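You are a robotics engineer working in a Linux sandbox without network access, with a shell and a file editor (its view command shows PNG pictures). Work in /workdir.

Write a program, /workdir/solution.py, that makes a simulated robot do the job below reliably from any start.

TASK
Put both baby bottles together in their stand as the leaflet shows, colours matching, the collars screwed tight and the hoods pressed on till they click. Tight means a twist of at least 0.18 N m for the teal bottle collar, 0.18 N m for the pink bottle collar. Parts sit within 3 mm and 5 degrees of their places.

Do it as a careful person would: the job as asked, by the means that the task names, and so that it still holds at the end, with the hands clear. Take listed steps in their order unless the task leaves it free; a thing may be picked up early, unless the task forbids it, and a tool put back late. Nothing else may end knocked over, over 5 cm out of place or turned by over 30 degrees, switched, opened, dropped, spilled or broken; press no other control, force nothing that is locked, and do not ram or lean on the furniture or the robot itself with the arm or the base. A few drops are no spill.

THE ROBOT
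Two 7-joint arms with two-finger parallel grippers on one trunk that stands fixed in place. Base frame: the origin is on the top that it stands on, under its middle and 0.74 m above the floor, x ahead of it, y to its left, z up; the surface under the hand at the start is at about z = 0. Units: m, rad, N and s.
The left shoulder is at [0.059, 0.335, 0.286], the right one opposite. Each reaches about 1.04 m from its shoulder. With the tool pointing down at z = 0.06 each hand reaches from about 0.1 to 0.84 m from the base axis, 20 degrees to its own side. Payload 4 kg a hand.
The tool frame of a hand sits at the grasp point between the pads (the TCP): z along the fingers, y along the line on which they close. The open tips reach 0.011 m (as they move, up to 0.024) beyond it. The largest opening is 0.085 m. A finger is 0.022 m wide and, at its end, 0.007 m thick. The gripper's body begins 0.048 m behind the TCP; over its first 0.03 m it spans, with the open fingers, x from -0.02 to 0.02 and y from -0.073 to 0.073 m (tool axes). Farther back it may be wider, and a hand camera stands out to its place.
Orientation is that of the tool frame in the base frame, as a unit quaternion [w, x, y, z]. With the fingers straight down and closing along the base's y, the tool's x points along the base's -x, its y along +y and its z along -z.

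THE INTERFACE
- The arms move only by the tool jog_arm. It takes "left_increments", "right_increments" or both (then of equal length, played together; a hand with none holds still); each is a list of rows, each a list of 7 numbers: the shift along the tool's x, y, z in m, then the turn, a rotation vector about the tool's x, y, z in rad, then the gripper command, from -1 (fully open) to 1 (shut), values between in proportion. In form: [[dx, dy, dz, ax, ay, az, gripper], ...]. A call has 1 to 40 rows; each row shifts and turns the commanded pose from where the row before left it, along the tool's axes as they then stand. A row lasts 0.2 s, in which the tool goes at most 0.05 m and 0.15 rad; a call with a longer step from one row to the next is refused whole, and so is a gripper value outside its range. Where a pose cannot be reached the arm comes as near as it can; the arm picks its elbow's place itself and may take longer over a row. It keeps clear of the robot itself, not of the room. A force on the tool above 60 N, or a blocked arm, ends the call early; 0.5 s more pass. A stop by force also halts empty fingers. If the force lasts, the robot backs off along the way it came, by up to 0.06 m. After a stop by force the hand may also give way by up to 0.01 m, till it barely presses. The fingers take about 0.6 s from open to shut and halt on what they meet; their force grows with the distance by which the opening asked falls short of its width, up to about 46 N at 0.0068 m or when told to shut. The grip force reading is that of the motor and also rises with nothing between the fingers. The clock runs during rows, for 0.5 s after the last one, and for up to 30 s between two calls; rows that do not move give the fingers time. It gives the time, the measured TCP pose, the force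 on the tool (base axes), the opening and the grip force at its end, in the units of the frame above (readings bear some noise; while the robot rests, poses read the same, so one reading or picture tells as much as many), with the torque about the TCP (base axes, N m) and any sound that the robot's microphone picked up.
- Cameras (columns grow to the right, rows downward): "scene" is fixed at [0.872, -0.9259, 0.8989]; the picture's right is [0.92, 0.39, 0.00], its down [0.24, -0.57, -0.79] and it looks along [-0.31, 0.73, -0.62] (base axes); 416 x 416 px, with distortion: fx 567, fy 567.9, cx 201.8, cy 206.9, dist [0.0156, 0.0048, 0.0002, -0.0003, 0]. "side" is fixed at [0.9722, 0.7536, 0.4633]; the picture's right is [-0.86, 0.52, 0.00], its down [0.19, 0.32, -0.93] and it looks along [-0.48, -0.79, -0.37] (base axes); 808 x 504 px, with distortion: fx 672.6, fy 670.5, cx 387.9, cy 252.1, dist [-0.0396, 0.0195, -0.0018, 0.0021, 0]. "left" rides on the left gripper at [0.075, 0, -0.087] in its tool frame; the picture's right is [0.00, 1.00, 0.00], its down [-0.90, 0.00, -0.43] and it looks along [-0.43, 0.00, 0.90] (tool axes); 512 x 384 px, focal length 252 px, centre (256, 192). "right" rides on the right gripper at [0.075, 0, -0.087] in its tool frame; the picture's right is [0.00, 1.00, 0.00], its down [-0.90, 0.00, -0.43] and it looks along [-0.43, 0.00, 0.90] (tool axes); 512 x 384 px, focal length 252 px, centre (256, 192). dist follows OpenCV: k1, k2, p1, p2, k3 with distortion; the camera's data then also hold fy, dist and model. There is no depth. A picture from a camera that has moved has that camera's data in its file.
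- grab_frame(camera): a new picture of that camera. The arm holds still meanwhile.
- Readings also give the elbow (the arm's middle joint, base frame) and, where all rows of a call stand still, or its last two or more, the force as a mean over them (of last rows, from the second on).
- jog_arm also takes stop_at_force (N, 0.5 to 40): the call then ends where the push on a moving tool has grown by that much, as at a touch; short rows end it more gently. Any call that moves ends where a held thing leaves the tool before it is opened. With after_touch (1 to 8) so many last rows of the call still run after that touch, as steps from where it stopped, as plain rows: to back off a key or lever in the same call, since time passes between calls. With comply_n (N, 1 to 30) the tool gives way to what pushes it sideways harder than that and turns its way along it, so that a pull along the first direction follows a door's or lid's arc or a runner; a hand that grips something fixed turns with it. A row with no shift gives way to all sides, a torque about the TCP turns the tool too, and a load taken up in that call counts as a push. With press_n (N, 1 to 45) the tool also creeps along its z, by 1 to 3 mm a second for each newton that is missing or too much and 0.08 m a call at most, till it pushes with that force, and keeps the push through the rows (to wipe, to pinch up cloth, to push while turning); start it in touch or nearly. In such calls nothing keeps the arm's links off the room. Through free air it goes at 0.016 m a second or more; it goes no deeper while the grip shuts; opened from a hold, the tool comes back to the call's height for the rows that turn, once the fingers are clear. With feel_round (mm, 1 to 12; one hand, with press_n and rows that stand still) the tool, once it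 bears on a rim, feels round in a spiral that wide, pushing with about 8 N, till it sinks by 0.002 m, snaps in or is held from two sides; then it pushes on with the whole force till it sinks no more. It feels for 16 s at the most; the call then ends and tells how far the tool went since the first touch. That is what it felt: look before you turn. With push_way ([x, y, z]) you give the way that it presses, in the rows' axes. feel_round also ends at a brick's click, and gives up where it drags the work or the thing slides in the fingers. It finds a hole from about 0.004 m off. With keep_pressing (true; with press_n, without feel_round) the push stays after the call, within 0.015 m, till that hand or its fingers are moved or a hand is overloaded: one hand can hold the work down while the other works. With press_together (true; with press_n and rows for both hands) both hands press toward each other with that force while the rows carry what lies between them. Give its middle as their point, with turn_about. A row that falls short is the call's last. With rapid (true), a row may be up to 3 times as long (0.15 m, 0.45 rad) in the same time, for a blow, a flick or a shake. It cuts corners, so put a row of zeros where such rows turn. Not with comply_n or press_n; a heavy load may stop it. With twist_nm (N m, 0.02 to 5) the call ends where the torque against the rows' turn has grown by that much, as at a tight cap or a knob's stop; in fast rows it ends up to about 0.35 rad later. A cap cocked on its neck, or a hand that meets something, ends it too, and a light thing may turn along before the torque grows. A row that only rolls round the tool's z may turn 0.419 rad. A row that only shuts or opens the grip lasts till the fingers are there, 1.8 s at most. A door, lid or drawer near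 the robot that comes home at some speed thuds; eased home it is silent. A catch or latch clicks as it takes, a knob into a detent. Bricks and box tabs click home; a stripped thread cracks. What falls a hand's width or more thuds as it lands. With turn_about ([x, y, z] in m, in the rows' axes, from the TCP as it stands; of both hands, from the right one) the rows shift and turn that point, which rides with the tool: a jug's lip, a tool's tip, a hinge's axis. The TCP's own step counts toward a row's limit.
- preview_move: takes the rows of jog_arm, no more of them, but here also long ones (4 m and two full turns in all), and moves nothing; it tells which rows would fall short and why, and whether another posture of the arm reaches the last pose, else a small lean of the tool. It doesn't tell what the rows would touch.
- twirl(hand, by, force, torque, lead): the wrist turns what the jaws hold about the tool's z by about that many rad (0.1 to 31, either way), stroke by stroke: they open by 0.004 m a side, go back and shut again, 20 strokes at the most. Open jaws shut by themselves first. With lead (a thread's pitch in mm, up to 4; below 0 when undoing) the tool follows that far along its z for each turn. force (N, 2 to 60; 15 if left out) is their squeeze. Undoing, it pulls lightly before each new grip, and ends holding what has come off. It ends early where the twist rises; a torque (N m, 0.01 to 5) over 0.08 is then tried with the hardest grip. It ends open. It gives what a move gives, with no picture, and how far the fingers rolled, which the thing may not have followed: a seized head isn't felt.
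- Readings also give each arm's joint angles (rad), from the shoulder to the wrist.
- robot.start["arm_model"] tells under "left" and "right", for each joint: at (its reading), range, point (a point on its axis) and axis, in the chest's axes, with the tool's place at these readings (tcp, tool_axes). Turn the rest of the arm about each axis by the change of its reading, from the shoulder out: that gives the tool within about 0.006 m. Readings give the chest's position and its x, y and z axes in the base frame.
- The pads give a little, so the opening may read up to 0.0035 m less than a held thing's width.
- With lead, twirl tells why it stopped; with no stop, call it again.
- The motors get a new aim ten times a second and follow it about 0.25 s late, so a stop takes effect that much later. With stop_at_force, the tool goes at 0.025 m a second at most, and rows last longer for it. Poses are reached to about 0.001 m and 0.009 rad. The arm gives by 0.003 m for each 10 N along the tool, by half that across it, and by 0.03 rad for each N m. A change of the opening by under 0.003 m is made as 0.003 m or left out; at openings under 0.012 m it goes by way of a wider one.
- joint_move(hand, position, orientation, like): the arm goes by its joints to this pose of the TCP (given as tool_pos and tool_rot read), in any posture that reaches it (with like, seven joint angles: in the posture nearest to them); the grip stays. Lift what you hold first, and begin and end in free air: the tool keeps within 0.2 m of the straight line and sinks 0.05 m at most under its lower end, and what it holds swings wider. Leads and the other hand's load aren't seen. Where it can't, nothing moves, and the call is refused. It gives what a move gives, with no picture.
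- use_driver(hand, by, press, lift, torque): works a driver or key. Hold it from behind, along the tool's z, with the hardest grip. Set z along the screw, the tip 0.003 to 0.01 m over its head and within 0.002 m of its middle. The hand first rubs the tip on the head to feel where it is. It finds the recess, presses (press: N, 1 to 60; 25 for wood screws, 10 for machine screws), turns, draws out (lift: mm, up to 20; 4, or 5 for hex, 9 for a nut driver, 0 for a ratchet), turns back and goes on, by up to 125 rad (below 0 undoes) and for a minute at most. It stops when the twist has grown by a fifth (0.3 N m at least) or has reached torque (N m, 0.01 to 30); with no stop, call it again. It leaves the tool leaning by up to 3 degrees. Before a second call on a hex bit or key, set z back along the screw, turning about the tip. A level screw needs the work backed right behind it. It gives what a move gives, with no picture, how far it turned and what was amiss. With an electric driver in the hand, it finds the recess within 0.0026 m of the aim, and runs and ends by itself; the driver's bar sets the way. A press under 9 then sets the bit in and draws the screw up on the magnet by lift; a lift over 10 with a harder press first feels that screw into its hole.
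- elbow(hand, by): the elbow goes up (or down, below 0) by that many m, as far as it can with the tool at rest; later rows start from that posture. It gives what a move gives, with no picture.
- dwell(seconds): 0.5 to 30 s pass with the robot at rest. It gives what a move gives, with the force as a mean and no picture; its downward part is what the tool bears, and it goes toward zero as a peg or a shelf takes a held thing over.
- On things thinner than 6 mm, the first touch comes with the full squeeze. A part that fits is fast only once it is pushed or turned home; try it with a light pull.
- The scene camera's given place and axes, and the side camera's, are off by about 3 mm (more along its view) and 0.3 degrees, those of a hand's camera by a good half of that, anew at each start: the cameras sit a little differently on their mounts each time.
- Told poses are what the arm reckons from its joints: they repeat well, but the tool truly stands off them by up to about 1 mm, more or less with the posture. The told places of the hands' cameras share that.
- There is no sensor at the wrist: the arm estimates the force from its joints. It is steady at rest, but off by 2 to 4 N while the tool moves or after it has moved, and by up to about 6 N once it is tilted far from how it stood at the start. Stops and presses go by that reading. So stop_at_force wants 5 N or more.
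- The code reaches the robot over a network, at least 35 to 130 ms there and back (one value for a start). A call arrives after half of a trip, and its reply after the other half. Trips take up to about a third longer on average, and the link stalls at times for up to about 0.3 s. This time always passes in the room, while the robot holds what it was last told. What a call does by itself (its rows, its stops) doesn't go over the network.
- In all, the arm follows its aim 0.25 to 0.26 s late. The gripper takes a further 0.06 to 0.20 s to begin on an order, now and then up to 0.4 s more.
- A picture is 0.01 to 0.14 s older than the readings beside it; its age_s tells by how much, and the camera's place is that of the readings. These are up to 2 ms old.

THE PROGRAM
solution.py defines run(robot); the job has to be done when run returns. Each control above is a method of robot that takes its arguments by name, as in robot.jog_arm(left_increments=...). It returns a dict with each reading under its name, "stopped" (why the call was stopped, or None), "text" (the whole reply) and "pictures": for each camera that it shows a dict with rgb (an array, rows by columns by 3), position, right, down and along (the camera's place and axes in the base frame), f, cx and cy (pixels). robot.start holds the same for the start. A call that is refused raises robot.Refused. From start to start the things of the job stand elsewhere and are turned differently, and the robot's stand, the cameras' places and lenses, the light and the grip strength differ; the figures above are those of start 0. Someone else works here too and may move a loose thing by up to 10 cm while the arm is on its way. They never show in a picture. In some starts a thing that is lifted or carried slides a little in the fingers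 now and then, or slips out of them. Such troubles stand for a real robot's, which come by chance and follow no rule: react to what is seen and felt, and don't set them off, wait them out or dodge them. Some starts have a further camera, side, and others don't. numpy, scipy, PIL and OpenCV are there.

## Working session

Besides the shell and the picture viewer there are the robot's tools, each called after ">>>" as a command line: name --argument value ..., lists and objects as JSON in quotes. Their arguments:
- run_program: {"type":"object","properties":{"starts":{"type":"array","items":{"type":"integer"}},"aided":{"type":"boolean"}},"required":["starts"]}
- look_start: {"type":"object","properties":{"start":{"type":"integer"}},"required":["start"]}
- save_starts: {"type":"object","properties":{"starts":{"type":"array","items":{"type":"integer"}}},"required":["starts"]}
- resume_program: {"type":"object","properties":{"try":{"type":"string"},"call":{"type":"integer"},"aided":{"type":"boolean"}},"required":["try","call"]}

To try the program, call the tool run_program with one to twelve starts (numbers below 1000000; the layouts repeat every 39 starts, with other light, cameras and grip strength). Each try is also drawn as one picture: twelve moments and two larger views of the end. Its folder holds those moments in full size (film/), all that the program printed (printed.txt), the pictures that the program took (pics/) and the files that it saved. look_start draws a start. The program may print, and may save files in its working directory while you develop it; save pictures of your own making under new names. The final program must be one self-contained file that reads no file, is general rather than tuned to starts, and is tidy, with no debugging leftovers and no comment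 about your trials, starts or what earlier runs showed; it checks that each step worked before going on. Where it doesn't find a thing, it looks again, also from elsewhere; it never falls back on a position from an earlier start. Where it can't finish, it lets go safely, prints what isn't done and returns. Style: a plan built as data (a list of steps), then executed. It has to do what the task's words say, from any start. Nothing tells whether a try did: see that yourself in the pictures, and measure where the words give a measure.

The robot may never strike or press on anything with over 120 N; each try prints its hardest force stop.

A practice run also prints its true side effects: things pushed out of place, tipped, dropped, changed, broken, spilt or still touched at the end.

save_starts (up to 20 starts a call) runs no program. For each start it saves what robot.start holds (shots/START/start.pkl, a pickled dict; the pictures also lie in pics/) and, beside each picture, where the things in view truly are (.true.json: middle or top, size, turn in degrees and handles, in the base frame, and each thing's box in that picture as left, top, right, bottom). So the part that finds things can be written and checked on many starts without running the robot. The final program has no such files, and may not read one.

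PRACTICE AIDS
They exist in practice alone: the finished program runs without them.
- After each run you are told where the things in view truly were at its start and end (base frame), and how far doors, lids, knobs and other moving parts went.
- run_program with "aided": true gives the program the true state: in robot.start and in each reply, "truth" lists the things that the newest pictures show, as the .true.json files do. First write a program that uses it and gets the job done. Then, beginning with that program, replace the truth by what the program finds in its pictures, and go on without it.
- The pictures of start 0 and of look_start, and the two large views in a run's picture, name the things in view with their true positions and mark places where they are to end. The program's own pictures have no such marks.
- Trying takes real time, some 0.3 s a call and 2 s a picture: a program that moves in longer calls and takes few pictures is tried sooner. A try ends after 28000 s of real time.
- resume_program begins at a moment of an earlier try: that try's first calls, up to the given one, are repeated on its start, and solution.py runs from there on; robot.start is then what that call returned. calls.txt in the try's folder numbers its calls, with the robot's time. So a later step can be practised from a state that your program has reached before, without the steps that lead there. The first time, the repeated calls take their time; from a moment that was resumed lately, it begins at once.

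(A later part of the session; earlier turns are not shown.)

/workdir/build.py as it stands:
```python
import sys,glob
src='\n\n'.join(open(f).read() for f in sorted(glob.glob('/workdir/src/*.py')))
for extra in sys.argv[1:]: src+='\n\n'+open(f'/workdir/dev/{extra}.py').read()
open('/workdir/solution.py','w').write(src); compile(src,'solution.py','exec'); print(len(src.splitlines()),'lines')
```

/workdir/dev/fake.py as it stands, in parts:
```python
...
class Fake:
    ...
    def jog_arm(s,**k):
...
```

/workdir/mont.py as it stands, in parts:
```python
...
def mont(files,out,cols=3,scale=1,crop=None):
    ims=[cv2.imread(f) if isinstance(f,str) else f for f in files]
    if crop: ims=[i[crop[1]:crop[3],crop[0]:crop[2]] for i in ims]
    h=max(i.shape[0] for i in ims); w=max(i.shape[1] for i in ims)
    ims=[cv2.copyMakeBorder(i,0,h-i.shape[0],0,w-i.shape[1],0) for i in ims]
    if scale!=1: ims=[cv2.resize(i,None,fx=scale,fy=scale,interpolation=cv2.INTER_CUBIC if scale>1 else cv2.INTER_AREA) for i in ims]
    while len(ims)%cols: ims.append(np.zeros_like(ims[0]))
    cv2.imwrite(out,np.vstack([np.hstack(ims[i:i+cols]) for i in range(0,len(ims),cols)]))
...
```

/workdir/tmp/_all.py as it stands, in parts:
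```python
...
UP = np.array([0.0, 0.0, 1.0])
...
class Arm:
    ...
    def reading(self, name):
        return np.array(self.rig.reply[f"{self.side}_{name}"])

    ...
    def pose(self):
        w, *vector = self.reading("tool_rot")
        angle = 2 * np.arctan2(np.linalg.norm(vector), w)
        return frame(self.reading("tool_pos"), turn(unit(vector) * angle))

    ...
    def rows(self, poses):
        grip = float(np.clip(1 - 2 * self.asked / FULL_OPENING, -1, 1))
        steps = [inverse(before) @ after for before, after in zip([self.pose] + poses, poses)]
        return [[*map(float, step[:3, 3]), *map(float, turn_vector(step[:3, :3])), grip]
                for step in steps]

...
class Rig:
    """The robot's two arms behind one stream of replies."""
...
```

```bash
cd /workdir && cut -c1-170 runs/021_start1002/log.txt | head -130; python3 -m tmp.s1 021_start1002
```

```text
  35.8 #17 survey {'left': array([ 0.3, -0.7, -0.3,  1.5, -0.8,  0.9]), 'right': array([-0.1,  2. ,  1.3, -2.4, -1.8, -2.1])} []
  35.8 #17 SET_IN pink bottle loose [array([ 0.8,  0. ,  0.6,  1.8,  0. ,  1.4, -0.2]), array([ 0.4,  0. ,  0.1,  1.8, -0. ,  1.4, -0.2])]
  48.5 #19   square right [-0.   0.2  0.4  1.5 -0.1  1.4  0.1] [-0.5  0.2 -0.2  1.5  0.   1.4 -0. ]
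  48.5 #19   grasp op 20 left yaw -170 lean 0 rows 8 slant 0
  52.9 #23   confirm pink bottle 2 err 0.1 1.1 -0.1 tilt 0/0 0.63 0.62
  52.9 #23   grasp op 20 left yaw -177 lean 0 rows 3 slant 0
  54.8 #25   confirm pink bottle 3 err 0.2 1.3 -0.1 tilt 0/0 0.63 0.61
  58.9 #27   feel short 0.4 F [ 1.9 -1.   2.2]
  60.0 #29   in hand err 0.2 -0.7 -0.1 tilt 0/0 0.29 0.29 0.29 0.47 0.29 0.14 0.21 0.43 w 0.0504 gf 51.2
  65.3 #32   in hand err -2.7 -1.1 39.0 tilt 0/3 0.09 0.08 0.09 0.11 0.07 0.07 0.03 0.35 w 0.0407 gf 50.1
  67.3 #34   in hand err -2.6 -0.5 39.0 tilt 0/3 0.21 0.06 0.21 0.20 0.22 0.19 0.11 0.37 w 0.0407 gf 49.8
  67.3 #34   confirm stand 2 err 1.1 1.0 0.0 tilt 0/0 0.77 0.74
  67.3 #34   stack [0. 0. 0.] 0.74
  67.3 #34   lower left slant 0
  69.3 #35 SETBACK the left arm fell short | 0.77 0.77 0.74 [(0.0407, 50.1), (0.0851, 0.0)]
  72.8 #39 SET_IN pink bottle held [array([ 0.9,  0.5,  0.3,  1.6, -0.2,  1. ,  0.2]), array([-0.5,  0.2, -0.2,  1.5,  0. ,  1.4, -0. ])]
  74.4 #41   in hand err 0.2 -0.8 32.5 tilt 0/1 0.05 0.10 0.10 0.11 0.18 0.29 0.22 0.14 w 0.0407 gf 50.1
  76.3 #43   in hand err -0.0 -0.8 32.6 tilt 0/1 0.18 0.10 0.18 0.17 0.11 0.24 0.28 0.21 w 0.0407 gf 50.2
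  76.3 #43   confirm stand 2 err 1.0 0.9 0.0 tilt 0/0 0.78 0.76
  76.3 #43   stack [0. 0. 0.] 0.76
  76.3 #43   lower left slant 0
  78.4 #45   in hand err -0.3 -0.9 31.7 tilt 0/1 0.05 0.09 0.09 0.07 0.26 0.37 0.29 0.11 w 0.0405 gf 50.3
  82.2 #48   feel short 35.4 F [ 0.4 -1.   0.4] foot z 39.7
  83.2 #49 SETBACK the pink bottle doesn't go in | 0.37 0.29 0.11 [(0.0405, 49.3), (0.0851, 0.0)]
  86.7 #53 SET_IN pink bottle held [array([ 0.9,  0.5,  0.3,  1.6, -0.2,  1. ,  0.2]), array([-0.5,  0.2, -0.2,  1.5,  0. ,  1.4, -0. ])]
  88.3 #55   in hand err 0.5 -0.8 31.9 tilt 0/1 0.21 0.08 0.21 0.19 0.14 0.16 0.25 0.15 w 0.0405 gf 50.0
  90.4 #57   in hand err 0.1 -0.9 31.7 tilt 0/1 0.03 0.12 0.12 0.18 0.15 0.29 0.28 0.14 w 0.0405 gf 49.7
  90.4 #57   confirm stand 2 err 0.9 1.1 0.0 tilt 0/0 0.76 0.81
  90.4 #57   stack [0. 0. 0.] 0.81
  90.4 #57   lower left slant 0
  92.4 #59   in hand err 0.0 0.2 32.1 tilt 0/0 0.03 0.07 0.07 0.08 0.36 0.39 0.33 0.11 w 0.0405 gf 50.0
  96.3 #62   feel short 35.3 F [ 1.3 -0.7  2.3] foot z 39.6
  97.2 #63 SETBACK the pink bottle doesn't go in | 0.39 0.33 0.11 [(0.0405, 49.8), (0.0851, 0.1)]
 100.7 #67 SET_IN pink bottle held [array([ 0.9,  0.5,  0.3,  1.6, -0.2,  1. ,  0.2]), array([-0.5,  0.2, -0.2,  1.5,  0. ,  1.4, -0. ])]
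 102.3 #69   in hand err 0.5 -0.3 31.9 tilt 0/0 0.21 0.10 0.21 0.21 0.15 0.18 0.26 0.18 w 0.0405 gf 50.1
 104.4 #71   in hand err 0.3 -1.0 32.5 tilt 0/1 0.03 0.10 0.10 0.18 0.18 0.30 0.27 0.15 w 0.0405 gf 49.8
 104.4 #71   confirm stand 2 err 1.0 0.4 0.0 tilt 0/0 0.77 0.83
 104.4 #71   stack [0. 0. 0.] 0.83
 104.4 #71   lower left slant 0
 106.5 #73   in hand err 0.1 -0.0 31.7 tilt 0/1 0.03 0.08 0.08 0.06 0.29 0.39 0.31 0.10 w 0.0405 gf 50.1
 110.2 #76   feel short 35.2 F [ 0.3 -1.6 -0.3] foot z 39.5
 111.2 #77 SETBACK the pink bottle doesn't go in | 0.39 0.31 0.10 [(0.0405, 50.0), (0.0851, 0.0)]
 114.7 #81 SET_IN pink bottle held [array([ 0.9,  0.5,  0.3,  1.6, -0.2,  1. ,  0.2]), array([-0.5,  0.2, -0.2,  1.5,  0. ,  1.4, -0. ])]
 116.2 #83   in hand err 0.4 0.1 32.2 tilt 0/0 0.04 0.11 0.11 0.10 0.19 0.30 0.26 0.14 w 0.0405 gf 49.8
 118.3 #85   in hand err 0.2 -1.2 32.4 tilt 0/0 0.22 0.07 0.22 0.20 0.18 0.20 0.26 0.15 w 0.0405 gf 50.0
 118.3 #85   confirm stand 2 err 0.1 1.2 0.0 tilt 0/0 0.78 0.75
 118.3 #85   stack [0. 0. 0.] 0.75
 118.3 #85   lower left slant 0
 120.3 #87   in hand err 0.6 0.3 32.8 tilt 0/0 0.02 0.07 0.07 0.06 0.24 0.38 0.33 0.08 w 0.0405 gf 49.6
 124.0 #90   feel short 35.2 F [0.4 0.2 0.6] foot z 39.5
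 125.0 #91 SETBACK the pink bottle doesn't go in | 0.38 0.33 0.08 [(0.0405, 49.3), (0.0851, 0.0)]
 128.5 #95 SET_IN pink bottle held [array([ 0.9,  0.5,  0.3,  1.6, -0.1,  1. ,  0.2]), array([-0.5,  0.2, -0.2,  1.5,  0. ,  1.4, -0. ])]
 130.1 #97   in hand err 0.3 -0.4 31.8 tilt 1/0 0.20 0.07 0.20 0.20 0.18 0.20 0.30 0.17 w 0.0405 gf 50.0
 132.2 #99   in hand err -0.3 -0.8 32.6 tilt 0/1 0.06 0.10 0.10 0.16 0.13 0.22 0.26 0.14 w 0.0405 gf 48.9
 132.2 #99   confirm stand 2 err 0.9 0.5 0.0 tilt 0/0 0.78 0.83
 132.2 #99   stack [0. 0. 0.] 0.83
 132.2 #99   lower left slant 0
 134.3 #101   in hand err 0.3 -0.2 32.2 tilt 0/0 0.03 0.07 0.07 0.08 0.27 0.39 0.33 0.10 w 0.0405 gf 50.4
 138.1 #104   feel short 35.1 F [ 2.1 -0.8  2.3] foot z 39.4
 139.1 #105 SETBACK the pink bottle doesn't go in | 0.39 0.33 0.10 [(0.0405, 49.8), (0.0851, 0.1)]
 142.7 #109 SET_IN pink bottle held [array([ 0.9,  0.5,  0.3,  1.6, -0.1,  1. ,  0.2]), array([-0.5,  0.2, -0.2,  1.5,  0. ,  1.4, -0. ])]
 144.3 #111   in hand err 0.9 -0.1 32.2 tilt 0/0 0.04 0.09 0.09 0.11 0.16 0.31 0.26 0.15 w 0.0405 gf 49.0
 146.4 #113   in hand err 0.5 0.1 32.4 tilt 0/0 0.12 0.08 0.12 0.15 0.13 0.16 0.27 0.19 w 0.0405 gf 50.0
 146.4 #113   confirm stand 2 err 0.9 0.8 0.0 tilt 0/0 0.78 0.75
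 146.4 #113   stack [0. 0. 0.] 0.75
 146.4 #113   lower left slant 0
 148.5 #115   in hand err 0.1 -0.6 32.1 tilt 0/1 0.02 0.08 0.08 0.10 0.23 0.40 0.29 0.10 w 0.0405 gf 50.1
 152.1 #118   feel short 35.2 F [1.8 1.6 0.8] foot z 39.5
 153.1 #119 SETBACK the pink bottle doesn't go in | 0.40 0.29 0.10 [(0.0405, 50.1), (0.0851, 0.1)]
 156.6 #123   ASIDE left
 156.6 #123   lower left slant 0
 160.1 #125   in hand err 0.9 0.5 32.1 tilt 0/0 0.13 0.05 0.13 0.11 0.09 0.26 0.28 0.16 w 0.0405 gf 49.8
 163.4 #128   feel short 44.0 F [ 1.8 -1.9  1.3] foot z 41.0
 166.0 #130 SET_IN teal bottle loose [array([ 0.1,  0.7,  0.5,  1.4, -0.4,  1.1,  0.2]), array([-0.5,  0.2, -0.2,  1.5,  0. ,  1.4, -0. ])]
 170.9 #132   square left [ 0.2  0.2  0.6  1.5 -0.1  1.4  0.2] [-0.5  0.2 -0.2  1.5  0.   1.4 -0. ]
 170.9 #132   grasp op 20 right yaw -163 lean 0 rows 9 slant 0
 175.7 #136   confirm teal bottle 2 err 0.4 -2.0 -0.0 tilt 0/0 0.67 0.65
 175.7 #136   grasp op 20 right yaw -165 lean 0 rows 3 slant 0
 177.6 #138   confirm teal bottle 3 err 0.4 -1.8 -0.0 tilt 0/0 0.68 0.67
 181.7 #140   feel short 1.5 F [ 0.3 -0.9 -1.1]
 182.8 #142   in hand err 0.4 -0.8 -0.0 tilt 0/0 0.58 0.58 0.58 0.59 0.36 0.12 0.15 0.50 w 0.0513 gf 50.9
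 187.2 #145   in hand err 0.4 -0.7 0.3 tilt 0/0 0.42 0.42 0.42 0.43 0.28 0.12 0.11 0.30 w 0.0513 gf 51.5
 189.2 #147   in hand err 0.3 -0.0 -0.6 tilt 1/0 0.50 0.49 0.50 0.53 0.36 0.16 0.16 0.49 w 0.0513 gf 50.7
 189.2 #147   confirm stand 2 err 1.0 -1.4 0.0 tilt 0/0 0.96 0.96
 189.2 #147   stack [0. 0. 0.] 0.96
 189.2 #147   lower right slant 0
 191.2 #149   in hand err -0.4 -0.3 -0.5 tilt 0/0 0.47 0.42 0.47 0.47 0.34 0.19 0.16 0.48 w 0.0513 gf 50.6
 196.0 #151   feel short 3.0 F [-0.1 -0.4  0.6] foot z 7.3
 201.8 #157   seat True 0.78 fit err 0.4 -2.1 -0.1 tilt 1/0 off [-0.4 -1.5 -0.4]
 201.8 #157 SET_IN teal vent loose [array([-0.5,  0.2, -0.2,  1.5,  0. ,  1.4, -0. ]), array([ 0.5,  0.8, -0.4,  1.3,  0.3,  1.1, -0.2])]
 201.8 #157   grasp op 20 right yaw -165 lean 0 rows 8 slant 0
 206.0 #161   confirm teal vent 2 err -0.5 -1.8 -0.4 tilt 0/0 0.98 0.99
 206.0 #161   grasp op 20 right yaw -166 lean 0 rows 3 slant 0
 207.8 #163   confirm teal vent 3 err -0.4 -1.8 -0.4 tilt 0/0 0.98 0.99
 211.8 #165   feel short 1.3 F [-1.   0.7 -1.1]
 213.0 #167   in hand err -0.4 0.2 -0.4 tilt 0/0 0.47 0.57 0.57 0.64 0.61 0.34 0.61 0.64 w 0.0156 gf 21.1
 217.9 #170   in hand err 0.1 -0.6 -0.2 tilt 0/0 0.37 0.89 0.89 0.98 0.98 0.81 0.55 0.97 w 0.0156 gf 21.5
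 219.9 #172   in hand err 0.3 -0.4 0.5 tilt 0/0 0.37 0.70 0.70 0.90 0.90 0.58 0.45 0.90 w 0.0156 gf 21.2
 219.9 #172   confirm stand 2 err 1.0 -1.9 0.0 tilt 0/0 0.98 0.97
 219.9 #172   stack [-0.2 -0.8 -0. ] 0.83 err 0.7 -1.8 0.1 tilt 0/0
 219.9 #172   lower right slant 0
 221.6 #174   in hand err 0.2 -0.7 0.6 tilt 1/0 0.23 0.76 0.76 0.96 0.96 0.55 0.55 0.95 w 0.0156 gf 20.8
 229.4 #176   feel short 2.9 F [-0.6 -0.5  0.2] foot z 38.9
 234.8 #182   seat True 0.93 fit err 0.6 -1.2 0.9 tilt 1/0 off [-0.3 -1.3  1.3]
 234.8 #182 SET_IN teal nipple loose [array([-0.5,  0.2, -0.2,  1.5,  0. ,  1.4, -0. ]), array([ 0.5,  0.7, -0.4,  1.3,  0.3,  1.2, -0.1])]
 234.8 #182   grasp op 20 right yaw -95 lean 5 rows 8 slant 12
 239.3 #186   confirm teal nipple 2 err 2.2 -5.9 -4.6 tilt 14/0 0.51 0.65
 239.3 #186   grasp op 20 right yaw -103 lean 14 rows 3 slant 0
 241.1 #188   confirm teal nipple 3 err 0.5 -1.2 2.6 tilt 2/0 0.57 0.68
 245.3 #190   feel short 0.6 F [ 0.   1.5 -1. ]
 246.9 #192   in hand err -0.5 -1.2 2.6 tilt 2/0 0.24 0.28 0.28 0.27 0.30 0.06 0.03 0.40 w 0.0299 gf 28.5
 248.8 #194    HEARD ['heard: thud']
 248.8 #194    STOP stopped in row 7 (right hand): the held thing left the tool; the commanded pose is now the measured one
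 251.2 #194 SETBACK the teal nipple slipped out of the fingers | 0.06 0.03 0.40 [(0.0729, 0.2), (0.0253, 0.0)]
 256.5 #199 SET_IN teal nipple lost [array([-0.5,  0.2, -0.2,  1.5,  0. ,  1.4, -0. ]), array([ 0.5,  0.6, -0.4,  1. ,  0.2,  1.5, -0.1])]
 259.7 #200   find teal nipple
 269.7 #208   found err 52.1 124.7 -5.4 tilt 124/118
 269.7 #208 SETBACK there is no way to take the teal nipple | 0.35 0.17 0.15 [(0.0835, 0.1), (0.0605, 0.1)]
 277.0 #213 SET_IN teal nipple loose [array([ 0.7,  0.6, -0.2,  1.1,  0.1,  1.5, -1. ]), array([-0.3,  0.2,  0. ,  1.5,  0. ,  1.4,  0. ])]
 277.0 #213 SETBACK there is no way to take the teal nipple | 0.35 0.17 0.15 [(0.0835, 0.1), (0.0704, 0.1)]
 282.2 #217 SET_IN teal nipple loose [array([ 0.7,  0.6, -0.2,  1.1,  0.1,  1.5, -1. ]), array([-0.3,  0.2,  0. ,  1.5,  0. ,  1.4,  0. ])]
 282.2 #217 SETBACK there is no way to take the teal nipple | 0.35 0.17 0.15 [(0.0835, 0.0), (0.0805, 0.0)]
 287.4 #221 SET_IN teal nipple loose [array([ 0.7,  0.6, -0.2,  1.1,  0.1,  1.5, -1. ]), array([-0.3,  0.2,  0. ,  1.5,  0. ,  1.4,  0. ])]
 287.4 #221 SETBACK there is no way to take the teal nipple | 0.35 0.17 0.15 [(0.0835, 0.1), (0.0851, 0.0)]
 292.5 #225 SET_IN teal nipple loose [array([ 0.7,  0.6, -0.2,  1.1,  0.1,  1.5, -1. ]), array([-0.3,  0.2,  0. ,  1.5,  0. ,  1.4,  0. ])]
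 292.5 #225 SETBACK there is no way to take the teal nipple | 0.35 0.17 0.15 [(0.0835, 0.0), (0.0851, 0.1)]
 297.6 #229 SET_IN teal nipple loose [array([ 0.7,  0.6, -0.2,  1.1,  0.1,  1.5, -1. ]), array([-0.3,  0.2,  0. ,  1.5,  0. ,  1.4,  0. ])]
 297.6 #229 SETBACK there is no way to take the teal nipple | 0.35 0.17 0.15 [(0.0835, 0.0), (0.0851, 0.1)]
 306.1 #234 FINAL pink bottle loose
 306.1 #234 FINAL teal bottle seated

021_start1002 #29 pink bottle l: [#29 -0.1 -0.0 -0.1 t-0] [#32 1.2 -2.8 39.0 t3] [#41 -0.6 -0.3 32.5 t1] [#97 -0.5 -0.3 31.8 t-1] [#99 -0.4 -0.6 32.6 t1]
021_start1002 #142 teal bottle r: [#142 -0.2 -0.4 -0.0 t-0]
021_start1002 #167 teal vent r: [#167 0.4 -0.4 -0.4 t-0]
021_start1002 #192 teal nipple r: [#192 1.3 -0.5 2.6 t-2]
```

```bash
cd /workdir && grep -n -B14 -A22 SETBACK runs/021_start1003/log.txt | cut -c1-150 | head -60; python3 -m tmp.s1 021_start1001 021_start1003 021_start1004 021_start1005 021_start1006 021_start1007 | cut -c1-200; grep -c SETBACK runs/021_*/log.txt
```

```text
17-  53.9 #41 SET_IN teal bottle loose [array([ 0.2,  0.4, -0.4,  1.9,  0.2,  0.9,  0.1]), array([-0.3,  0.2,  0. ,  1.5, -0. ,  1.4,  0. ])]
18-  56.8 #42   grasp op 20 right yaw -178 lean 6 rows 10 slant 56
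19-  62.5 #46   confirm teal bottle 2 err 0.1 0.8 -0.1 tilt 51/51 0.56 0.54
20-  62.5 #46   grasp op 20 right yaw 179 lean 8 rows 3 slant 56
21-  64.4 #48   confirm teal bottle 3 err 0.0 0.7 -0.0 tilt 51/51 0.55 0.54
22-  68.4 #50   feel short 0.4 F [0.6 2.2 1.6]
23-  69.6 #52   in hand err 0.0 -0.3 -0.0 tilt 51/51 0.53 0.40 0.53 0.52 0.19 0.12 0.20 0.46 w 0.0507 gf 36.6
24-  74.8 #55   in hand err 0.2 0.3 0.3 tilt 56/56 0.44 0.41 0.44 0.46 0.20 0.17 0.22 0.36 w 0.0507 gf 36.8
25-  76.8 #57   in hand err -0.1 0.5 -0.7 tilt 56/56 0.46 0.38 0.46 0.49 0.15 0.13 0.17 0.42 w 0.0507 gf 37.0
26-  76.8 #57   confirm stand 2 err -0.4 0.1 0.0 tilt 0/0 0.97 0.95
27-  76.8 #57   stack [0. 0. 0.] 0.95
28-  76.8 #57   lower right slant 56
29-  80.0 #59   in hand err 0.2 0.2 0.4 tilt 0/0 0.22 0.19 0.22 0.39 0.30 0.17 0.20 0.26 w 0.0507 gf 36.3
30-  84.3 #61   feel short 10.8 F [-1.  -0.3 -3.2] foot z 15.2
31:  85.4 #62 SETBACK the teal bottle doesn't go in | 0.17 0.20 0.26 [(0.0723, 0.1), (0.0507, 36.5)]
32-  89.2 #66 SET_IN teal bottle held [array([-0.4,  0.2, -0. ,  1.5,  0. ,  1.4,  0. ]), array([ 0. ,  1.1, -0.6,  1.1, -0.3,  1.6, -0.9])]
33-  92.5 #68   in hand err 0.5 0.6 -0.3 tilt 56/56 0.38 0.41 0.41 0.41 0.23 0.16 0.23 0.32 w 0.0507 gf 36.9
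34-  94.7 #70   in hand err -0.3 0.3 -0.3 tilt 56/56 0.49 0.39 0.49 0.48 0.17 0.12 0.18 0.44 w 0.0507 gf 36.4
35-  94.7 #70   confirm stand 2 err -0.4 0.2 0.0 tilt 0/0 0.96 0.95
36-  94.7 #70   stack [0. 0. 0.] 0.95
37-  94.7 #70   lower right slant 56
38-  97.9 #72   in hand err 0.9 0.2 -0.1 tilt 0/1 0.18 0.16 0.18 0.37 0.32 0.16 0.21 0.16 w 0.0507 gf 36.3
39- 102.5 #74   feel short 2.8 F [ 0.4 -1.2  3.3] foot z 7.2
40- 109.7 #80   seat True 0.74 fit err -0.8 0.4 -0.7 tilt 1/0 off [-1.4  0.2 -1. ]
41- 109.7 #80 SET_IN pink vent loose [array([-0.4,  0.2, -0. ,  1.5,  0. ,  1.4,  0. ]), array([ 0.6,  0.7, -0.4,  1.4,  0.3,  1.1, -1.6])]
42- 113.3 #81   grasp op 20 left yaw -162 lean 0 rows 5 slant 0
43- 117.5 #85   confirm pink vent 2 err -0.2 0.9 -0.5 tilt 0/0 0.98 0.99
44- 117.5 #85   grasp op 20 left yaw -162 lean 0 rows 3 slant 0
45- 119.4 #87   confirm pink vent 3 err -0.3 0.9 -0.5 tilt 0/0 0.98 0.99
46- 123.3 #89   feel short 1.1 F [0.4 1.4 0.6]
47- 125.0 #91   in hand err 0.7 -0.1 -0.5 tilt 0/0 0.54 0.62 0.62 0.64 0.66 0.41 0.39 0.68 w 0.0165 gf 15.1
48- 129.9 #94   in hand err -0.3 -0.1 -0.8 tilt 0/0 0.55 0.69 0.69 0.92 0.88 0.79 0.48 0.95 w 0.0165 gf 15.3
49- 131.9 #96   in hand err -0.5 0.1 0.1 tilt 0/0 0.49 0.70 0.70 0.91 0.91 0.75 0.49 0.88 w 0.0165 gf 15.3
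50- 131.9 #96   confirm stand 2 err 0.2 0.7 0.0 tilt 0/0 0.99 0.99
51- 131.9 #96   stack [ 0.7 -0.1 -0. ] 0.84 err -0.3 1.5 0.0 tilt 0/0
52- 131.9 #96   lower left slant 0
53- 133.7 #98   in hand err -0.6 -0.0 0.2 tilt 0/1 0.56 0.59 0.59 0.84 0.84 0.73 0.48 0.85 w 0.0165 gf 15.1

021_start1001 #26 pink bottle l: [#26 0.2 -0.0 0.1 t-0]
021_start1001 #54 teal bottle r: [#54 1.1 0.3 -0.1 t-0]
021_start1001 #80 pink vent l: [#80 -0.5 -0.2 -0.4 t-0]
021_start1001 #106 teal vent r: [#106 1.6 -0.0 -0.5 t-0]
021_start1001 #133 pink nipple l: [#133 -0.1 0.5 0.4 t-0]
021_start1001 #159 teal nipple r: [#159 0.9 0.1 0.1 t-0]
021_start1001 #185 pink collar l: [#185 -0.4 -0.1 -0.5 t-0]
021_start1001 #266 teal collar r: [#266 0.8 -0.2 -0.5 t-0]
021_start1001 #335 pink hood l: [#335 -0.2 0.2 0.2 t-0]
021_start1001 #373 teal hood r: [#373 0.9 -0.8 0.1 t-0] [#378 1.2 0.4 0.4 t-0]

021_start1003 #26 pink bottle l: [#26 0.5 -0.3 -0.1 t-0]
021_start1003 #52 teal bottle r: [#52 -0.0 -0.1 0.0 t0]
021_start1003 #91 pink vent l: [#91 -0.7 -0.3 -0.5 t-0]
021_start1003 #117 teal vent r: [#117 0.6 0.5 -0.5 t-0]
021_start1003 #143 pink nipple l: [#143 1.3 -0.6 1.7 t-5] [#146 1.7 -0.6 2.4 t5] [#148 1.7 0.9 1.6 t5]
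021_start1003 #169 teal nipple r: [#169 0.4 -0.2 0.1 t-0]
021_start1003 #195 pink collar l: [#195 0.2 -0.4 -0.3 t1] [#200 -0.3 0.1 0.1 t-0]
021_start1003 #264 teal collar r: [#264 0.8 -0.6 -0.5 t-0]
021_start1003 #333 pink hood l: [#333 0.3 -0.2 0.1 t-0]
021_start1003 #371 teal hood r: [#371 0.7 -0.4 0.1 t-0]

021_start1004 #26 pink bottle l: [#26 0.3 0.0 0.3 t-0]
021_start1004 #53 teal bottle r: [#53 -0.2 -0.3 0.4 t0]
021_start1004 #67 teal bottle l: [#67 -0.5 0.2 0.8 t-0]
021_start1004 #89 pink vent l: [#89 0.7 -0.6 -0.4 t-0]
021_start1004 #116 teal vent r: [#116 0.6 0.3 -0.5 t-0]
021_start1004 #142 pink nipple l: [#142 0.3 0.1 0.1 t-0]
021_start1004 #169 teal nipple r: [#169 0.2 0.4 0.6 t-0]
021_start1004 #196 pink collar l: [#196 0.4 0.2 -0.4 t-0]
021_start1004 #264 teal collar r: [#264 0.8 -0.3 -0.4 t-0]
021_start1004 #335 pink hood l: [#335 0.4 0.4 0.3 t-0]
021_start1004 #373 teal hood r: [#373 0.2 -0.2 1.2 t1]

021_start1005 #26 pink bottle l: [#26 -0.9 -0.4 0.2 t-0]
021_start1005 #53 teal bottle r: [#53 -0.0 0.5 0.3 t-0]
021_start1005 #80 pink vent l: [#80 -0.0 -0.1 -0.4 t-0]
021_start1005 #106 teal vent r: [#106 -0.4 -0.2 -0.3 t-0]
021_start1005 #132 pink nipple l: [#132 -0.7 -0.1 0.1 t-0] [#139 -0.7 -0.0 1.3 t2]
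021_start1005 #158 teal nipple r: [#158 -0.2 0.0 0.1 t-0]
021_start1005 #184 pink collar l: [#184 -0.4 -0.6 -0.3 t1]
021_start1005 #259 teal collar r: [#259 0.0 -0.3 -0.4 t-0]
021_start1005 #329 pink hood l: [#329 -0.1 -0.5 0.2 t-0]
021_start1005 #368 teal hood r: [#368 -0.9 -0.2 1.1 t0]

021_start1006 #26 pink bottle l: [#26 0.1 0.5 -0.4 t-0]
021_start1006 #52 teal bottle r: [#52 0.9 0.1 -0.6 t-0]
021_start1006 #78 pink vent l: [#78 0.5 0.3 -0.6 t-0]
021_start1006 #104 teal vent r: [#104 1.2 -0.6 -0.8 t-0]
021_start1006 #130 pink nipple l: [#130 0.5 -0.2 -0.0 t-0]
021_start1006 #158 teal nipple r: [#158 1.0 0.4 -1.4 t-1]
021_start1006 #184 pink collar l: [#184 0.3 -0.0 -1.2 t2] [#187 0.8 0.4 -0.7 t-0] [#191 0.6 -0.1 -1.3 t2]
021_start1006 #252 teal collar r: [#252 -0.0 -0.1 -1.0 t-0]
021_start1006 #320 pink hood l: [#320 0.4 0.1 0.1 t-0]
021_start1006 #357 teal hood r: [#357 0.9 0.1 -1.2 t-1] [#364 0.9 -0.5 -0.5 t1]

021_start1007 #26 pink bottle l: [#26 0.4 -0.5 1.6 t0]
021_start1007 #50 pink bottle l: [#50 -0.0 -0.1 0.4 t0]
021_start1007 #64 pink bottle r: [#64 0.5 0.2 0.4 t-0]
021_start1007 #87 teal bottle l: [#87 -0.1 0.4 0.2 t-0]
021_start1007 #112 pink vent l: [#112 0.2 -0.4 -0.4 t-0]
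021_start1007 #138 teal vent r: [#138 -0.9 -0.4 -0.3 t-0]
021_start1007 #165 pink nipple l: [#165 -0.0 0.1 0.1 t-0]
021_start1007 #191 teal nipple r: [#191 -0.9 -0.8 0.1 t-0] [#198 -0.7 -0.7 -1.5 t-0]
021_start1007 #217 pink collar l: [#217 -0.9 -0.4 1.5 t0]
021_start1007 #285 teal collar r: [#285 -1.5 -0.2 0.4 t-2] [#292 -1.4 -0.4 -0.1 t2]
021_start1007 #355 pink hood l: [#355 0.3 0.1 0.6 t0] [#362 1.7 0.1 1.1 t-0]
021_start1007 #393 teal hood r: [#393 -1.4 0.1 1.0 t-1]
runs/021_start1000/log.txt:7
runs/021_start1001/log.txt:0
runs/021_start1002/log.txt:14
runs/021_start1003/log.txt:1
runs/021_start1004/log.txt:0
runs/021_start1005/log.txt:0
runs/021_start1006/log.txt:0
runs/021_start1007/log.txt:1
```

```bash
cd /workdir && cat tmp/s2.py dev/lab.py mont.py; ls runs/021_start1000 runs/021_start1000/film; sed -n 108,116p runs/021_start1000/calls.txt | cut -c1-300
```

```text
from dev.lab import *
ims=[]
for spec in sys.argv[1:]:
    run,calls=spec.split(':'); R,view=load_run(run); seat0={}
    for r in R:
        if r['load']: seat0.setdefault((r['load'][:2],r['side']),r['load'][2])
        if r['load'] and str(r['call']) in calls.split(','):
            v=view(r); k,h=r['load'][:2]; t=make_part(k,h); t.pose=r['pose']@seat0[r['load'][:2],r['side']]
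            im=draw(v,[t],2,4)[200:768,230:800]; im=cv2.resize(im,None,fx=.56,fy=.56,interpolation=cv2.INTER_AREA); cv2.putText(im,f"{run[4:]} {r['call']}",(5,20),0,.6,(0,255,255),2); ims.append(im)
mont(ims,'tmp/m.png',5)
import sys,glob,time; sys.path.insert(0,'/workdir')
from mont import *
import types
_src='\n\n'.join(open(f).read() for f in sorted(glob.glob('/workdir/src/*.py')))
import os; _t=f'/workdir/tmp/_all{os.getpid()}.txt'; _f=open(_t,'w'); _f.write(_src); _f.close(); os.replace(_t,'/workdir/tmp/_all.py'); sys.path.insert(0,'/workdir/tmp')
from _all import *
np.set_printoptions(precision=3,suppress=True,linewidth=170)
def survey(s):
    d=pk(f'/workdir/data/survey_{s}.pkl')
    V=[View(v['pic'],v['side'],v['pose'],v['width']) for v in d['views']]
    for side in('left','right'):
        g=Balance([v for v in V if v.side==side])
        for v in V:
            if v.side==side: v.develop(g)
    T={}
    for v in d['views']:
        for t in v['truth']: T[(t['name'],round(t['centre'][1],2))]=t
    return V,list(T.values())
def draw(view,things,scale=1,span=0,poses=None):
    im=cv2.resize(np.ascontiguousarray(view.rgb[:,:,::-1]),None,fx=scale,fy=scale,interpolation=cv2.INTER_CUBIC)
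    for i,t in enumerate(things):
        pose=t.pose if poses is None else poses[i]
        if pose is None or not in_view(view,t,pose): continue
        for tr in traces(t,pose,view):
            tr=tr.only((sample(view.open,tr.pixels)>.99)&t.shown(pose,tr.points)) if len(tr.points) else tr
            if not len(tr.points): continue
            for p in tr.pixels: cv2.circle(im,tuple(np.int32((p+.5)*scale)),1 if scale>1 else 0,(0,0,255),-1)
            if span:
                o,c=find_edges(tr,view,span)
                for p,w in zip(tr.pixels+tr.normals*o[:,None],c):
                    if w>.3: cv2.circle(im,tuple(np.int32((p+.5)*scale)),1,(0,255,0),-1)
    return im
def crops(V,t,size=90,scale=3,span=3):
    out=[]
    for v in V:
        c=v.project(t.middle)
        if not in_view(v,t,t.pose): continue
        im=cv2.copyMakeBorder(draw(v,[t],scale,span),*[400*scale]*4,0)
        x,y=np.int32((c+400-size/2)*scale); cr=im[y:y+size*scale,x:x+size*scale]
        if cr.shape[:2]==(size*scale,)*2: out.append(cr)
    return out
def match(T,t,pose):
    c=t.middle_at(pose); hue=t.name.split()[0]
    key={'stand':'stand','leaflet':'leaflet','bottle':hue+' baby bottle','vent':'vent','nipple':'nipple','collar':hue+' bottle collar','hood':hue+' bottle hood'}[t.kind]
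    c2=[x for x in T if key in x['name']]
    if not c2: return np.full(3,999.),{'tilt':-1}
    x=min(c2,key=lambda x:np.linalg.norm(np.array(x['centre'])[:2]-c[:2]))
    e=(c-x['centre'])*1000
    if not t.solids: e[2]=np.degrees(wrapped(np.arctan2(pose[1,0],pose[0,0])-np.radians(x['yaw']-90*(t.kind=='leaflet'))))
    return e,x
def load_run(path):
    d=pk(f'/workdir/runs/{path}/views.pkl'); B={}
    for k,(w,g) in d['balances'].items():
        b=Balance.__new__(Balance); b.wood,b.gains=w,g; B[k]=b
    def view(r):
        v=View({**r['pic'],'rgb':cv2.imdecode(r['pic']['png'],1)},r['side'],r['pose'],r['width']).remount(d['mounts'][r['side']]).develop(B[r['side']])
        v.tool=r['pose']; return v
    return d['views'],view
import sys,cv2,numpy as np
def mont(files,out,cols=3,scale=1,crop=None):
    ims=[cv2.imread(f) if isinstance(f,str) else f for f in files]
    if crop: ims=[i[crop[1]:crop[3],crop[0]:crop[2]] for i in ims]
    h=max(i.shape[0] for i in ims); w=max(i.shape[1] for i in ims)
    ims=[cv2.copyMakeBorder(i,0,h-i.shape[0],0,w-i.shape[1],0) for i in ims]
    if scale!=1: ims=[cv2.resize(i,None,fx=scale,fy=scale,interpolation=cv2.INTER_CUBIC if scale>1 else cv2.INTER_AREA) for i in ims]
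    while len(ims)%cols: ims.append(np.zeros_like(ims[0]))
    cv2.imwrite(out,np.vstack([np.hstack(ims[i:i+cols]) for i in range(0,len(ims),cols)]))
import pickle
def pk(f): return pickle.load(open(f,'rb'))
def bgr(f): return np.ascontiguousarray(pk(f)['pic']['rgb'][:,:,::-1])
def proj(p,X):
    d=np.asarray(X)-p['position']; z=d@p['along']
    return np.stack([p['cx']+p['f']*(d@p['right'])/z,p['cy']+p.get('fy',p['f'])*(d@p['down'])/z],-1)
def rect(p,o,u,v,ur,vr,s=10000,grid=0.005):
    a=np.arange(ur[0],ur[1],1/s);b=np.arange(vr[1],vr[0],-1/s)
    X=np.array(o)+a[None,:,None]*np.array(u)+b[:,None,None]*np.array(v)
    m=proj(p,X).astype(np.float32)
    im=cv2.remap(np.ascontiguousarray(p['rgb'][:,:,::-1]),m[...,0],m[...,1],cv2.INTER_CUBIC)
    ov=im.copy()
    for g in np.arange(np.ceil(ur[0]/grid),ur[1]/grid):
        x=int(round((g*grid-ur[0])*s)); cv2.line(ov,(x,0),(x,im.shape[0]),(0,255,255),1)
    for g in np.arange(np.ceil(vr[0]/grid),vr[1]/grid):
        y=int(round((vr[1]-g*grid)*s)); cv2.line(ov,(0,y),(im.shape[1],y),(0,255,255),1)
    im=cv2.addWeighted(im,.7,ov,.3,0)
    for g in np.arange(np.ceil(ur[0]/grid),ur[1]/grid):
        if g%2==0: cv2.putText(im,'%d'%round(g*grid*1000),(int((g*grid-ur[0])*s)-8,12),0,.4,(0,0,255),1)
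    for g in np.arange(np.ceil(vr[0]/grid),vr[1]/grid):
        cv2.putText(im,'%d'%round(g*grid*1000),(0,int((vr[1]-g*grid)*s)+4),0,.4,(0,0,255),1)
    return im
runs/021_start1000:
calls.txt
film
film.png
log.txt
pics
printed.txt
solution.py
views.pkl

runs/021_start1000/film:
00_0s.png
01_30s.png
02_54s.png
03_77s.png
04_103s.png
05_135s.png
06_178s.png
07_221s.png
08_275s.png
09_342s.png
10_429s.png
11_512s.png
108 156.6 s grab_frame
109 159.7 s jog_arm
110 159.8 s grab_frame
111 161.0 s jog_arm
112 163.4 s jog_arm
113 164.7 s jog_arm
114 165.8 s jog_arm
115 166.7 s jog_arm
116 167.5 s jog_arm
```

```bash
cd /workdir && python3 -c "
from mont import *
mont(['runs/021_start1000/film/%s'%f for f in ['03_77s.png','04_103s.png','05_135s.png','06_178s.png']],'tmp/m.png',2)
import cv2; print(cv2.imread('tmp/m.png').shape)"
```

```text
(800, 1280, 3)
```

View /workdir/tmp/m.png

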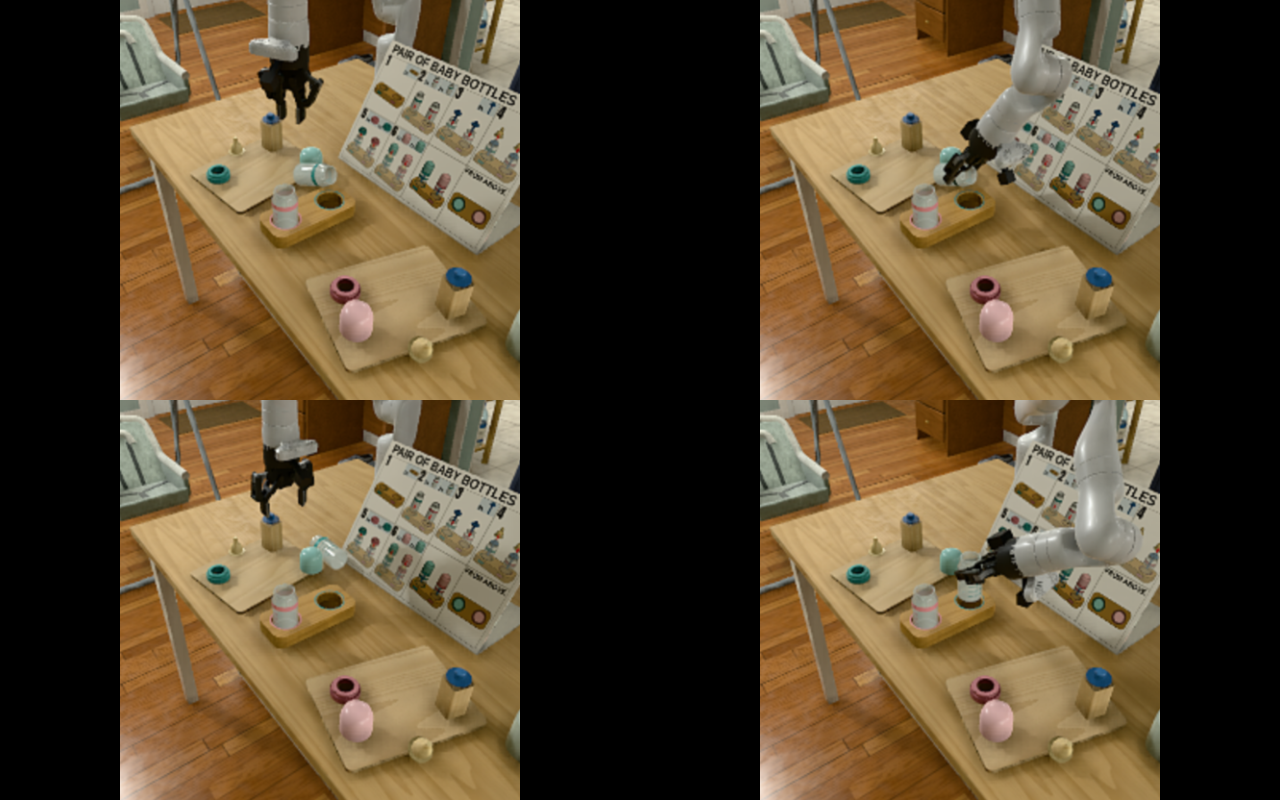

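```bash
cd /workdir && cat > dev/p1.py <<'EOF'
def run(robot):
    rig=Rig(robot); arm=rig.arms[1]; arm.asked=0.03
    np.set_printoptions(precision=4,suppress=True)
    p0=arm.pose; print(p0[:3,3],arm.reading('force'))
    way=(-UP@arm.pose[:3,:3]).tolist()
    r=robot.jog_arm(right_increments=arm.rows([arm.pose]*10),press_n=10,feel_round=4,push_way=way); rig.reply=r
    print(r['stopped'],[l for l in r['text'].splitlines() if not l.startswith(('left','right','chest'))][:6])
    print((arm.pose-p0)[:3,3],arm.reading('force'),arm.width)
    robot.grab_frame(camera='right')
EOF
python3 build.py p1
```

```text
1873 lines
```

>>> resume_program --try "021_start1000" --call 113 --aided true

```text
start 1000: the program ran to its end; ended at 168 s after 2 calls; force stops 0; side effects: teal bottle is still touched; picture: runs/022_start1000/film.png
truly, at the start (base frame, m): bottle stand middle [0.528, -0.059, 0.015], turned -1.0 degrees; teal baby bottle middle [0.602, -0.182, 0.058], turned -165.0 degrees; bottle vent middle [0.45, -0.332, 0.063], turned 98.0 degrees; bottle nipple middle [0.535, -0.362, 0.03], turned 104.0 degrees; pink baby bottle middle [0.449, 0.182, 0.058], turned 75.0 degrees; bottle vent middle [0.463, 0.277, 0.063], turned 75.0 degrees; bottle nipple middle [0.566, 0.313, 0.027], turned -83.0 degrees; teal bottle collar middle [0.62, -0.292, 0.02], turned -72.0 degrees; teal bottle hood middle [0.425, -0.199, 0.034], turned 49.0 degrees; pink bottle collar middle [0.591, 0.146, 0.02], turned 157.0 degrees; pink bottle hood middle [0.622, 0.215, 0.034], turned 75.0 degrees; left bottle parts board middle [0.527, -0.27, 0.041], turned 98.0 degrees; right bottle parts board middle [0.533, 0.207, 0.041], turned 75.0 degrees; baby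 bottle leaflet middle [0.232, 0.001, 0.133], turned 92.0 degrees; small laundry bin middle [0.345, 0.485, 0.038], turned 90.0 degrees; orange t-shirt middle [0.333, 0.492, 0.033], its own corners (two of the hem, then the upper outer ends) [[0.388, 0.523, 0.006], [0.377, 0.457, 0.006], [0.352, 0.408, 0.008], [0.305, 0.516, 0.005]], the middle of its top edge [0.333, 0.43, 0.031], 21% lying open
truly, at the end (base frame, m): bottle stand middle [0.529, -0.059, 0.015], turned -1.0 degrees; teal baby bottle middle [0.475, -0.058, 0.056], turned 166.0 degrees; bottle vent middle [0.45, -0.332, 0.063], turned 98.0 degrees; bottle nipple middle [0.535, -0.362, 0.03], turned 104.0 degrees; pink baby bottle middle [0.583, -0.061, 0.056], turned 73.0 degrees; bottle vent middle [0.463, 0.277, 0.063], turned 75.0 degrees; bottle nipple middle [0.566, 0.313, 0.027], turned -83.0 degrees; teal bottle collar middle [0.62, -0.292, 0.02], turned -72.0 degrees; teal bottle hood middle [0.422, -0.199, 0.034], turned 50.0 degrees; pink bottle collar middle [0.591, 0.146, 0.02], turned 157.0 degrees; pink bottle hood middle [0.622, 0.215, 0.034], turned 75.0 degrees; baby bottle leaflet middle [0.232, 0.001, 0.133], turned 92.0 degrees; left bottle parts board middle [0.527, -0.27, 0.041], turned 98.0 degrees; right bottle parts board middle [0.533, 0.207, 0.041], turned 75.0 degrees; orange t-shirt middle [0.333, 0.492, 0.033], its own corners (two of the hem, then the upper outer ends) [[0.388, 0.523, 0.006], [0.377, 0.457, 0.006], [0.352, 0.408, 0.008], [0.305, 0.516, 0.005]], the middle of its top edge [0.333, 0.43, 0.031], 21% lying open; small laundry bin middle [0.345, 0.485, 0.038], turned 90.0 degrees
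[ 0.4723 -0.051   0.0984] [-0.7  0.  -2.3]
stopped in row 4 (right hand): it sank and bears again, or is held from two sides; the commanded pose is now the measured one ['time_s: 167.8', 'the right tool went since the first touch: [0.0004, 0.001, -0.0185]', 'stopped in row 4 (right hand): it sank and bears again, or is held from two sides; the commanded pose is now the measured one']
[ 0.0003  0.0011 -0.0186] [-1.  -0.7  0. ] 0.052
```

```bash
cd /workdir && cp -r src src_ctx4 && cat dev/fake.py dev/ed.py dev/two.sh
```

```text
"""kinematic fake robot: planner check over all layouts"""
from dev.lab import *
import _all as A, tools, pickle, os, traceback
FOUND=pk('/workdir/data/found.pkl')
class Fake:
    Refused=RuntimeError
    def __init__(s,n):
        s.start=tools.start(n); s.r={k:v for k,v in s.start.items() if k not in('pictures','arm_model')}; s.t=0; s.w=None
        chest=frame(s.start['chest position'],np.array(s.start['chest axes']).T)
        s.ch={k:Chain(s.start['arm_model'][k],chest) for k in('left','right')}
        s.q={k:np.array(s.start[k+'_joint angles']) for k in s.ch}; s.sync(); s.start={**s.start,**s.r}
    def sync(s):
        for k in s.ch:
            T=s.ch[k].forward(s.q[k])[0]; x,y,z,w=Rotation.from_matrix(T[:3,:3]).as_quat()
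            s.r[k+'_tool_pos']=T[:3,3]; s.r[k+'_tool_rot']=[w,x,y,z]; s.r[k+'_joint angles']=s.q[k]
        s.r['stopped']=None; s.r['text']='snap'; s.r['time_s']=s.t
        return dict(s.r)
    def jog_arm(s,**k):
        for side in s.ch:
            rows=k.get(side+'_increments')
            if not rows: continue
            T=s.ch[side].forward(s.q[side])[0]
            for r in rows:
                assert np.linalg.norm(r[:3])<=.0501 and (np.linalg.norm(r[3:6])<=.1501 or (np.linalg.norm(r[3:5])<1e-3 and abs(r[5])<.419)),r
                T=T@frame(r[:3],turn(r[3:6])); q=s.q[side]
                for _ in range(20):
                    tool,points,axes=s.ch[side].forward(q)
                    e=np.r_[T[:3,3]-tool[:3,3],turn_vector(T[:3,:3]@tool[:3,:3].T)]
                    if np.abs(e).max()<1e-4: break
                    J=np.vstack([np.cross(axes,tool[:3,3]-points).T,axes.T])
                    q=np.clip(q+J.T@np.linalg.solve(J@J.T+1e-4*np.eye(6),e),*s.ch[side].limits.T)
                s.q[side]=q
            w=(1-rows[-1][6])/2*.085; gf=0
            for p in s.w.scene.parts.values():
                if p.pose is not None and p.gap(carry(T,np.array([[0,0,z] for z in(0,.01,.02)]))).min()<0 and w<s.girth and s.gripping==side:
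                    w,gf=s.girth,10
            if s.r[side+'_grasp_force']>5 and w<s.r[side+'_grip_width']: w,gf=s.r[side+'_grip_width'],10
            s.r[side+'_grip_width']=w; s.r[side+'_grasp_force']=gf
        s.t+=.2*len(rows or k['left_increments'])+.5
        return s.sync()
    def joint_move(s,hand,position,orientation,like):
        ch=s.ch[hand]; T=ch.forward(s.q[hand])[0]; q=np.array(like)
        for _ in range(60):
            tool,points,axes=ch.forward(q); J=np.vstack([np.cross(axes,tool[:3,3]-points).T,axes.T])
            e=np.r_[T[:3,3]-tool[:3,3],turn_vector(T[:3,:3]@tool[:3,:3].T)]; P=np.linalg.pinv(J)
            q=q+.5*P@e+(np.eye(7)-P@J)@(like-q)*.2
        s.q[hand]=wrapped(q); return s.sync()
    def elbow(s,hand,by):
        ch=s.ch[hand]; q=s.q[hand]; T=ch.forward(q)[0]
        for _ in range(60):
            tool,points,axes=ch.forward(q); J=np.vstack([np.cross(axes,tool[:3,3]-points).T,axes.T])
            e=np.r_[T[:3,3]-tool[:3,3],turn_vector(T[:3,:3]@tool[:3,:3].T)]
            g=np.r_[np.cross(axes[:3],points[3]-points[:3])[:,2],np.zeros(4)]; P=np.linalg.pinv(J)
            q=q+P@e+(np.eye(7)-P@J)@g*.5
        s.q[hand]=q; return s.sync()
def clutter(n,scene):
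    f=f'/workdir/data/clutter_{n}.pkl'
    if os.path.exists(f): scene.clutter=pk(f); return
    V,_=survey(n); scene.map_clutter(V); pickle.dump(scene.clutter,open(f,'wb'))
def setup(n,verbose=False):
    r=Fake(n); w=Worker(r); r.w=w; sc=w.scene; e=w.eyes
    e.look=lambda arm:None
    r.gripping=None; r.girth=0
    for a in w.rig.arms:
        def grip(part,girth,a=a):
            r.gripping,r.girth=a.side,girth; x=Arm.grip(a,part,girth); r.gripping=None; return x
        a.grip=grip
    e.confirm=lambda t,v:None
    e.sight_stack=lambda a,h,v:np.zeros(3)
    def check(arm,part):
        place=sc.place_of(part); e.look_round(arm,part.middle_at(place),arm.yaw); part.pose,part.state=place,'seated'; return True
    e.check_seat=check
    e.sweep(SURVEYS[0])
    for t in [sc.leaflet,sc.stand,*sc.parts.values()]:
        if t.name in FOUND[n]['poses']: sc.put(t,FOUND[n]['poses'][t.name])
    sc.sort_twins(); clutter(n,sc)
    return r,w
def trial(n,verbose=False):
    t0=time.time(); r,w=setup(n); notes=[]; stuck=set()
    g=w.planner.grasp
    def grasp(p,a,*x,**k):
        m=g(p,a,*x,**k); y,l=yaw_and_lean(m.pose); sl=np.degrees(angle_between(-m.pose[:3,2],p.pose[:3,2]))
        if len(a)==1 and (sl>20 or verbose): notes.append(f'{p.name[0]}{p.kind}:{m.arm.side[0]} sl{sl:.0f} ln{np.degrees(np.linalg.norm(l)):.0f} op{(m.opening-m.hold.girth)*1e3:.0f}')
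        return m
    w.planner.grasp=grasp
    h=w.hand_over
    def ho(a):
        p=a.load; b=h(a); notes.append(f'HANDOVER sl{np.degrees(np.arccos(-b.seat[2,2])):.0f} ln{np.degrees(np.arccos(-a.pose[2,2])):.0f}/{np.degrees(np.arccos(-b.pose[2,2])):.0f}'); return b
    w.hand_over=ho
    for step in PLAN:
        part=w.scene.parts[step.kind,step.hue]
        if step.hue in stuck: continue
        if part.pose is None: part.pose,part.state=w.scene.place_of(part),'seated'; continue
        try:
            if step.action=='screw_tight':
                arm,foot=w.stack_top(part); w.hover_over(arm,foot+UP*.037,.06); part.state='fastened'
            else: getattr(w,step.action)(part)
        except Setback as x:
            notes.append(f'**{step}: {x}'); stuck.add(step.hue)
            for a in w.rig.arms: a.load=None
            w.recover()
    print(n,'t%.0f cpu%.0f'%(r.t,time.time()-t0),'; '.join(notes),flush=True)
if __name__=='__main__':
    for n in (map(int,sys.argv[1:]) if sys.argv[1:] else range(39)):
        try: trial(n)
        except Exception: print(n,traceback.format_exc()[-700:])
def sub(p,a,b):
    p='/workdir/'+p; s=open(p).read(); assert s.count(a)==1,(p,s.count(a),a); open(p,'w').write(s.replace(a,b))
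def between(p,a,b,new):
    p='/workdir/'+p; s=open(p).read(); i=s.index(a); j=s.index(b,i) if b else len(s); open(p,'w').write(s[:i]+new+s[j:])
#!/bin/bash
# two.sh module starts... : run on 2 CPUs
m=$1; shift; a=(); b=(); i=0
for s in "$@"; do if (( i++ % 2 )); then b+=($s); else a+=($s); fi; done
export OMP_NUM_THREADS=1 OPENBLAS_NUM_THREADS=1
timeout 560 python3 -m $m ${a[@]} > tmp/fa.txt 2>&1 & timeout 560 python3 -m $m ${b[@]} > tmp/fb.txt 2>&1; wait
cat tmp/fa.txt tmp/fb.txt | cut -c1-400 | head -${N:-60}
```

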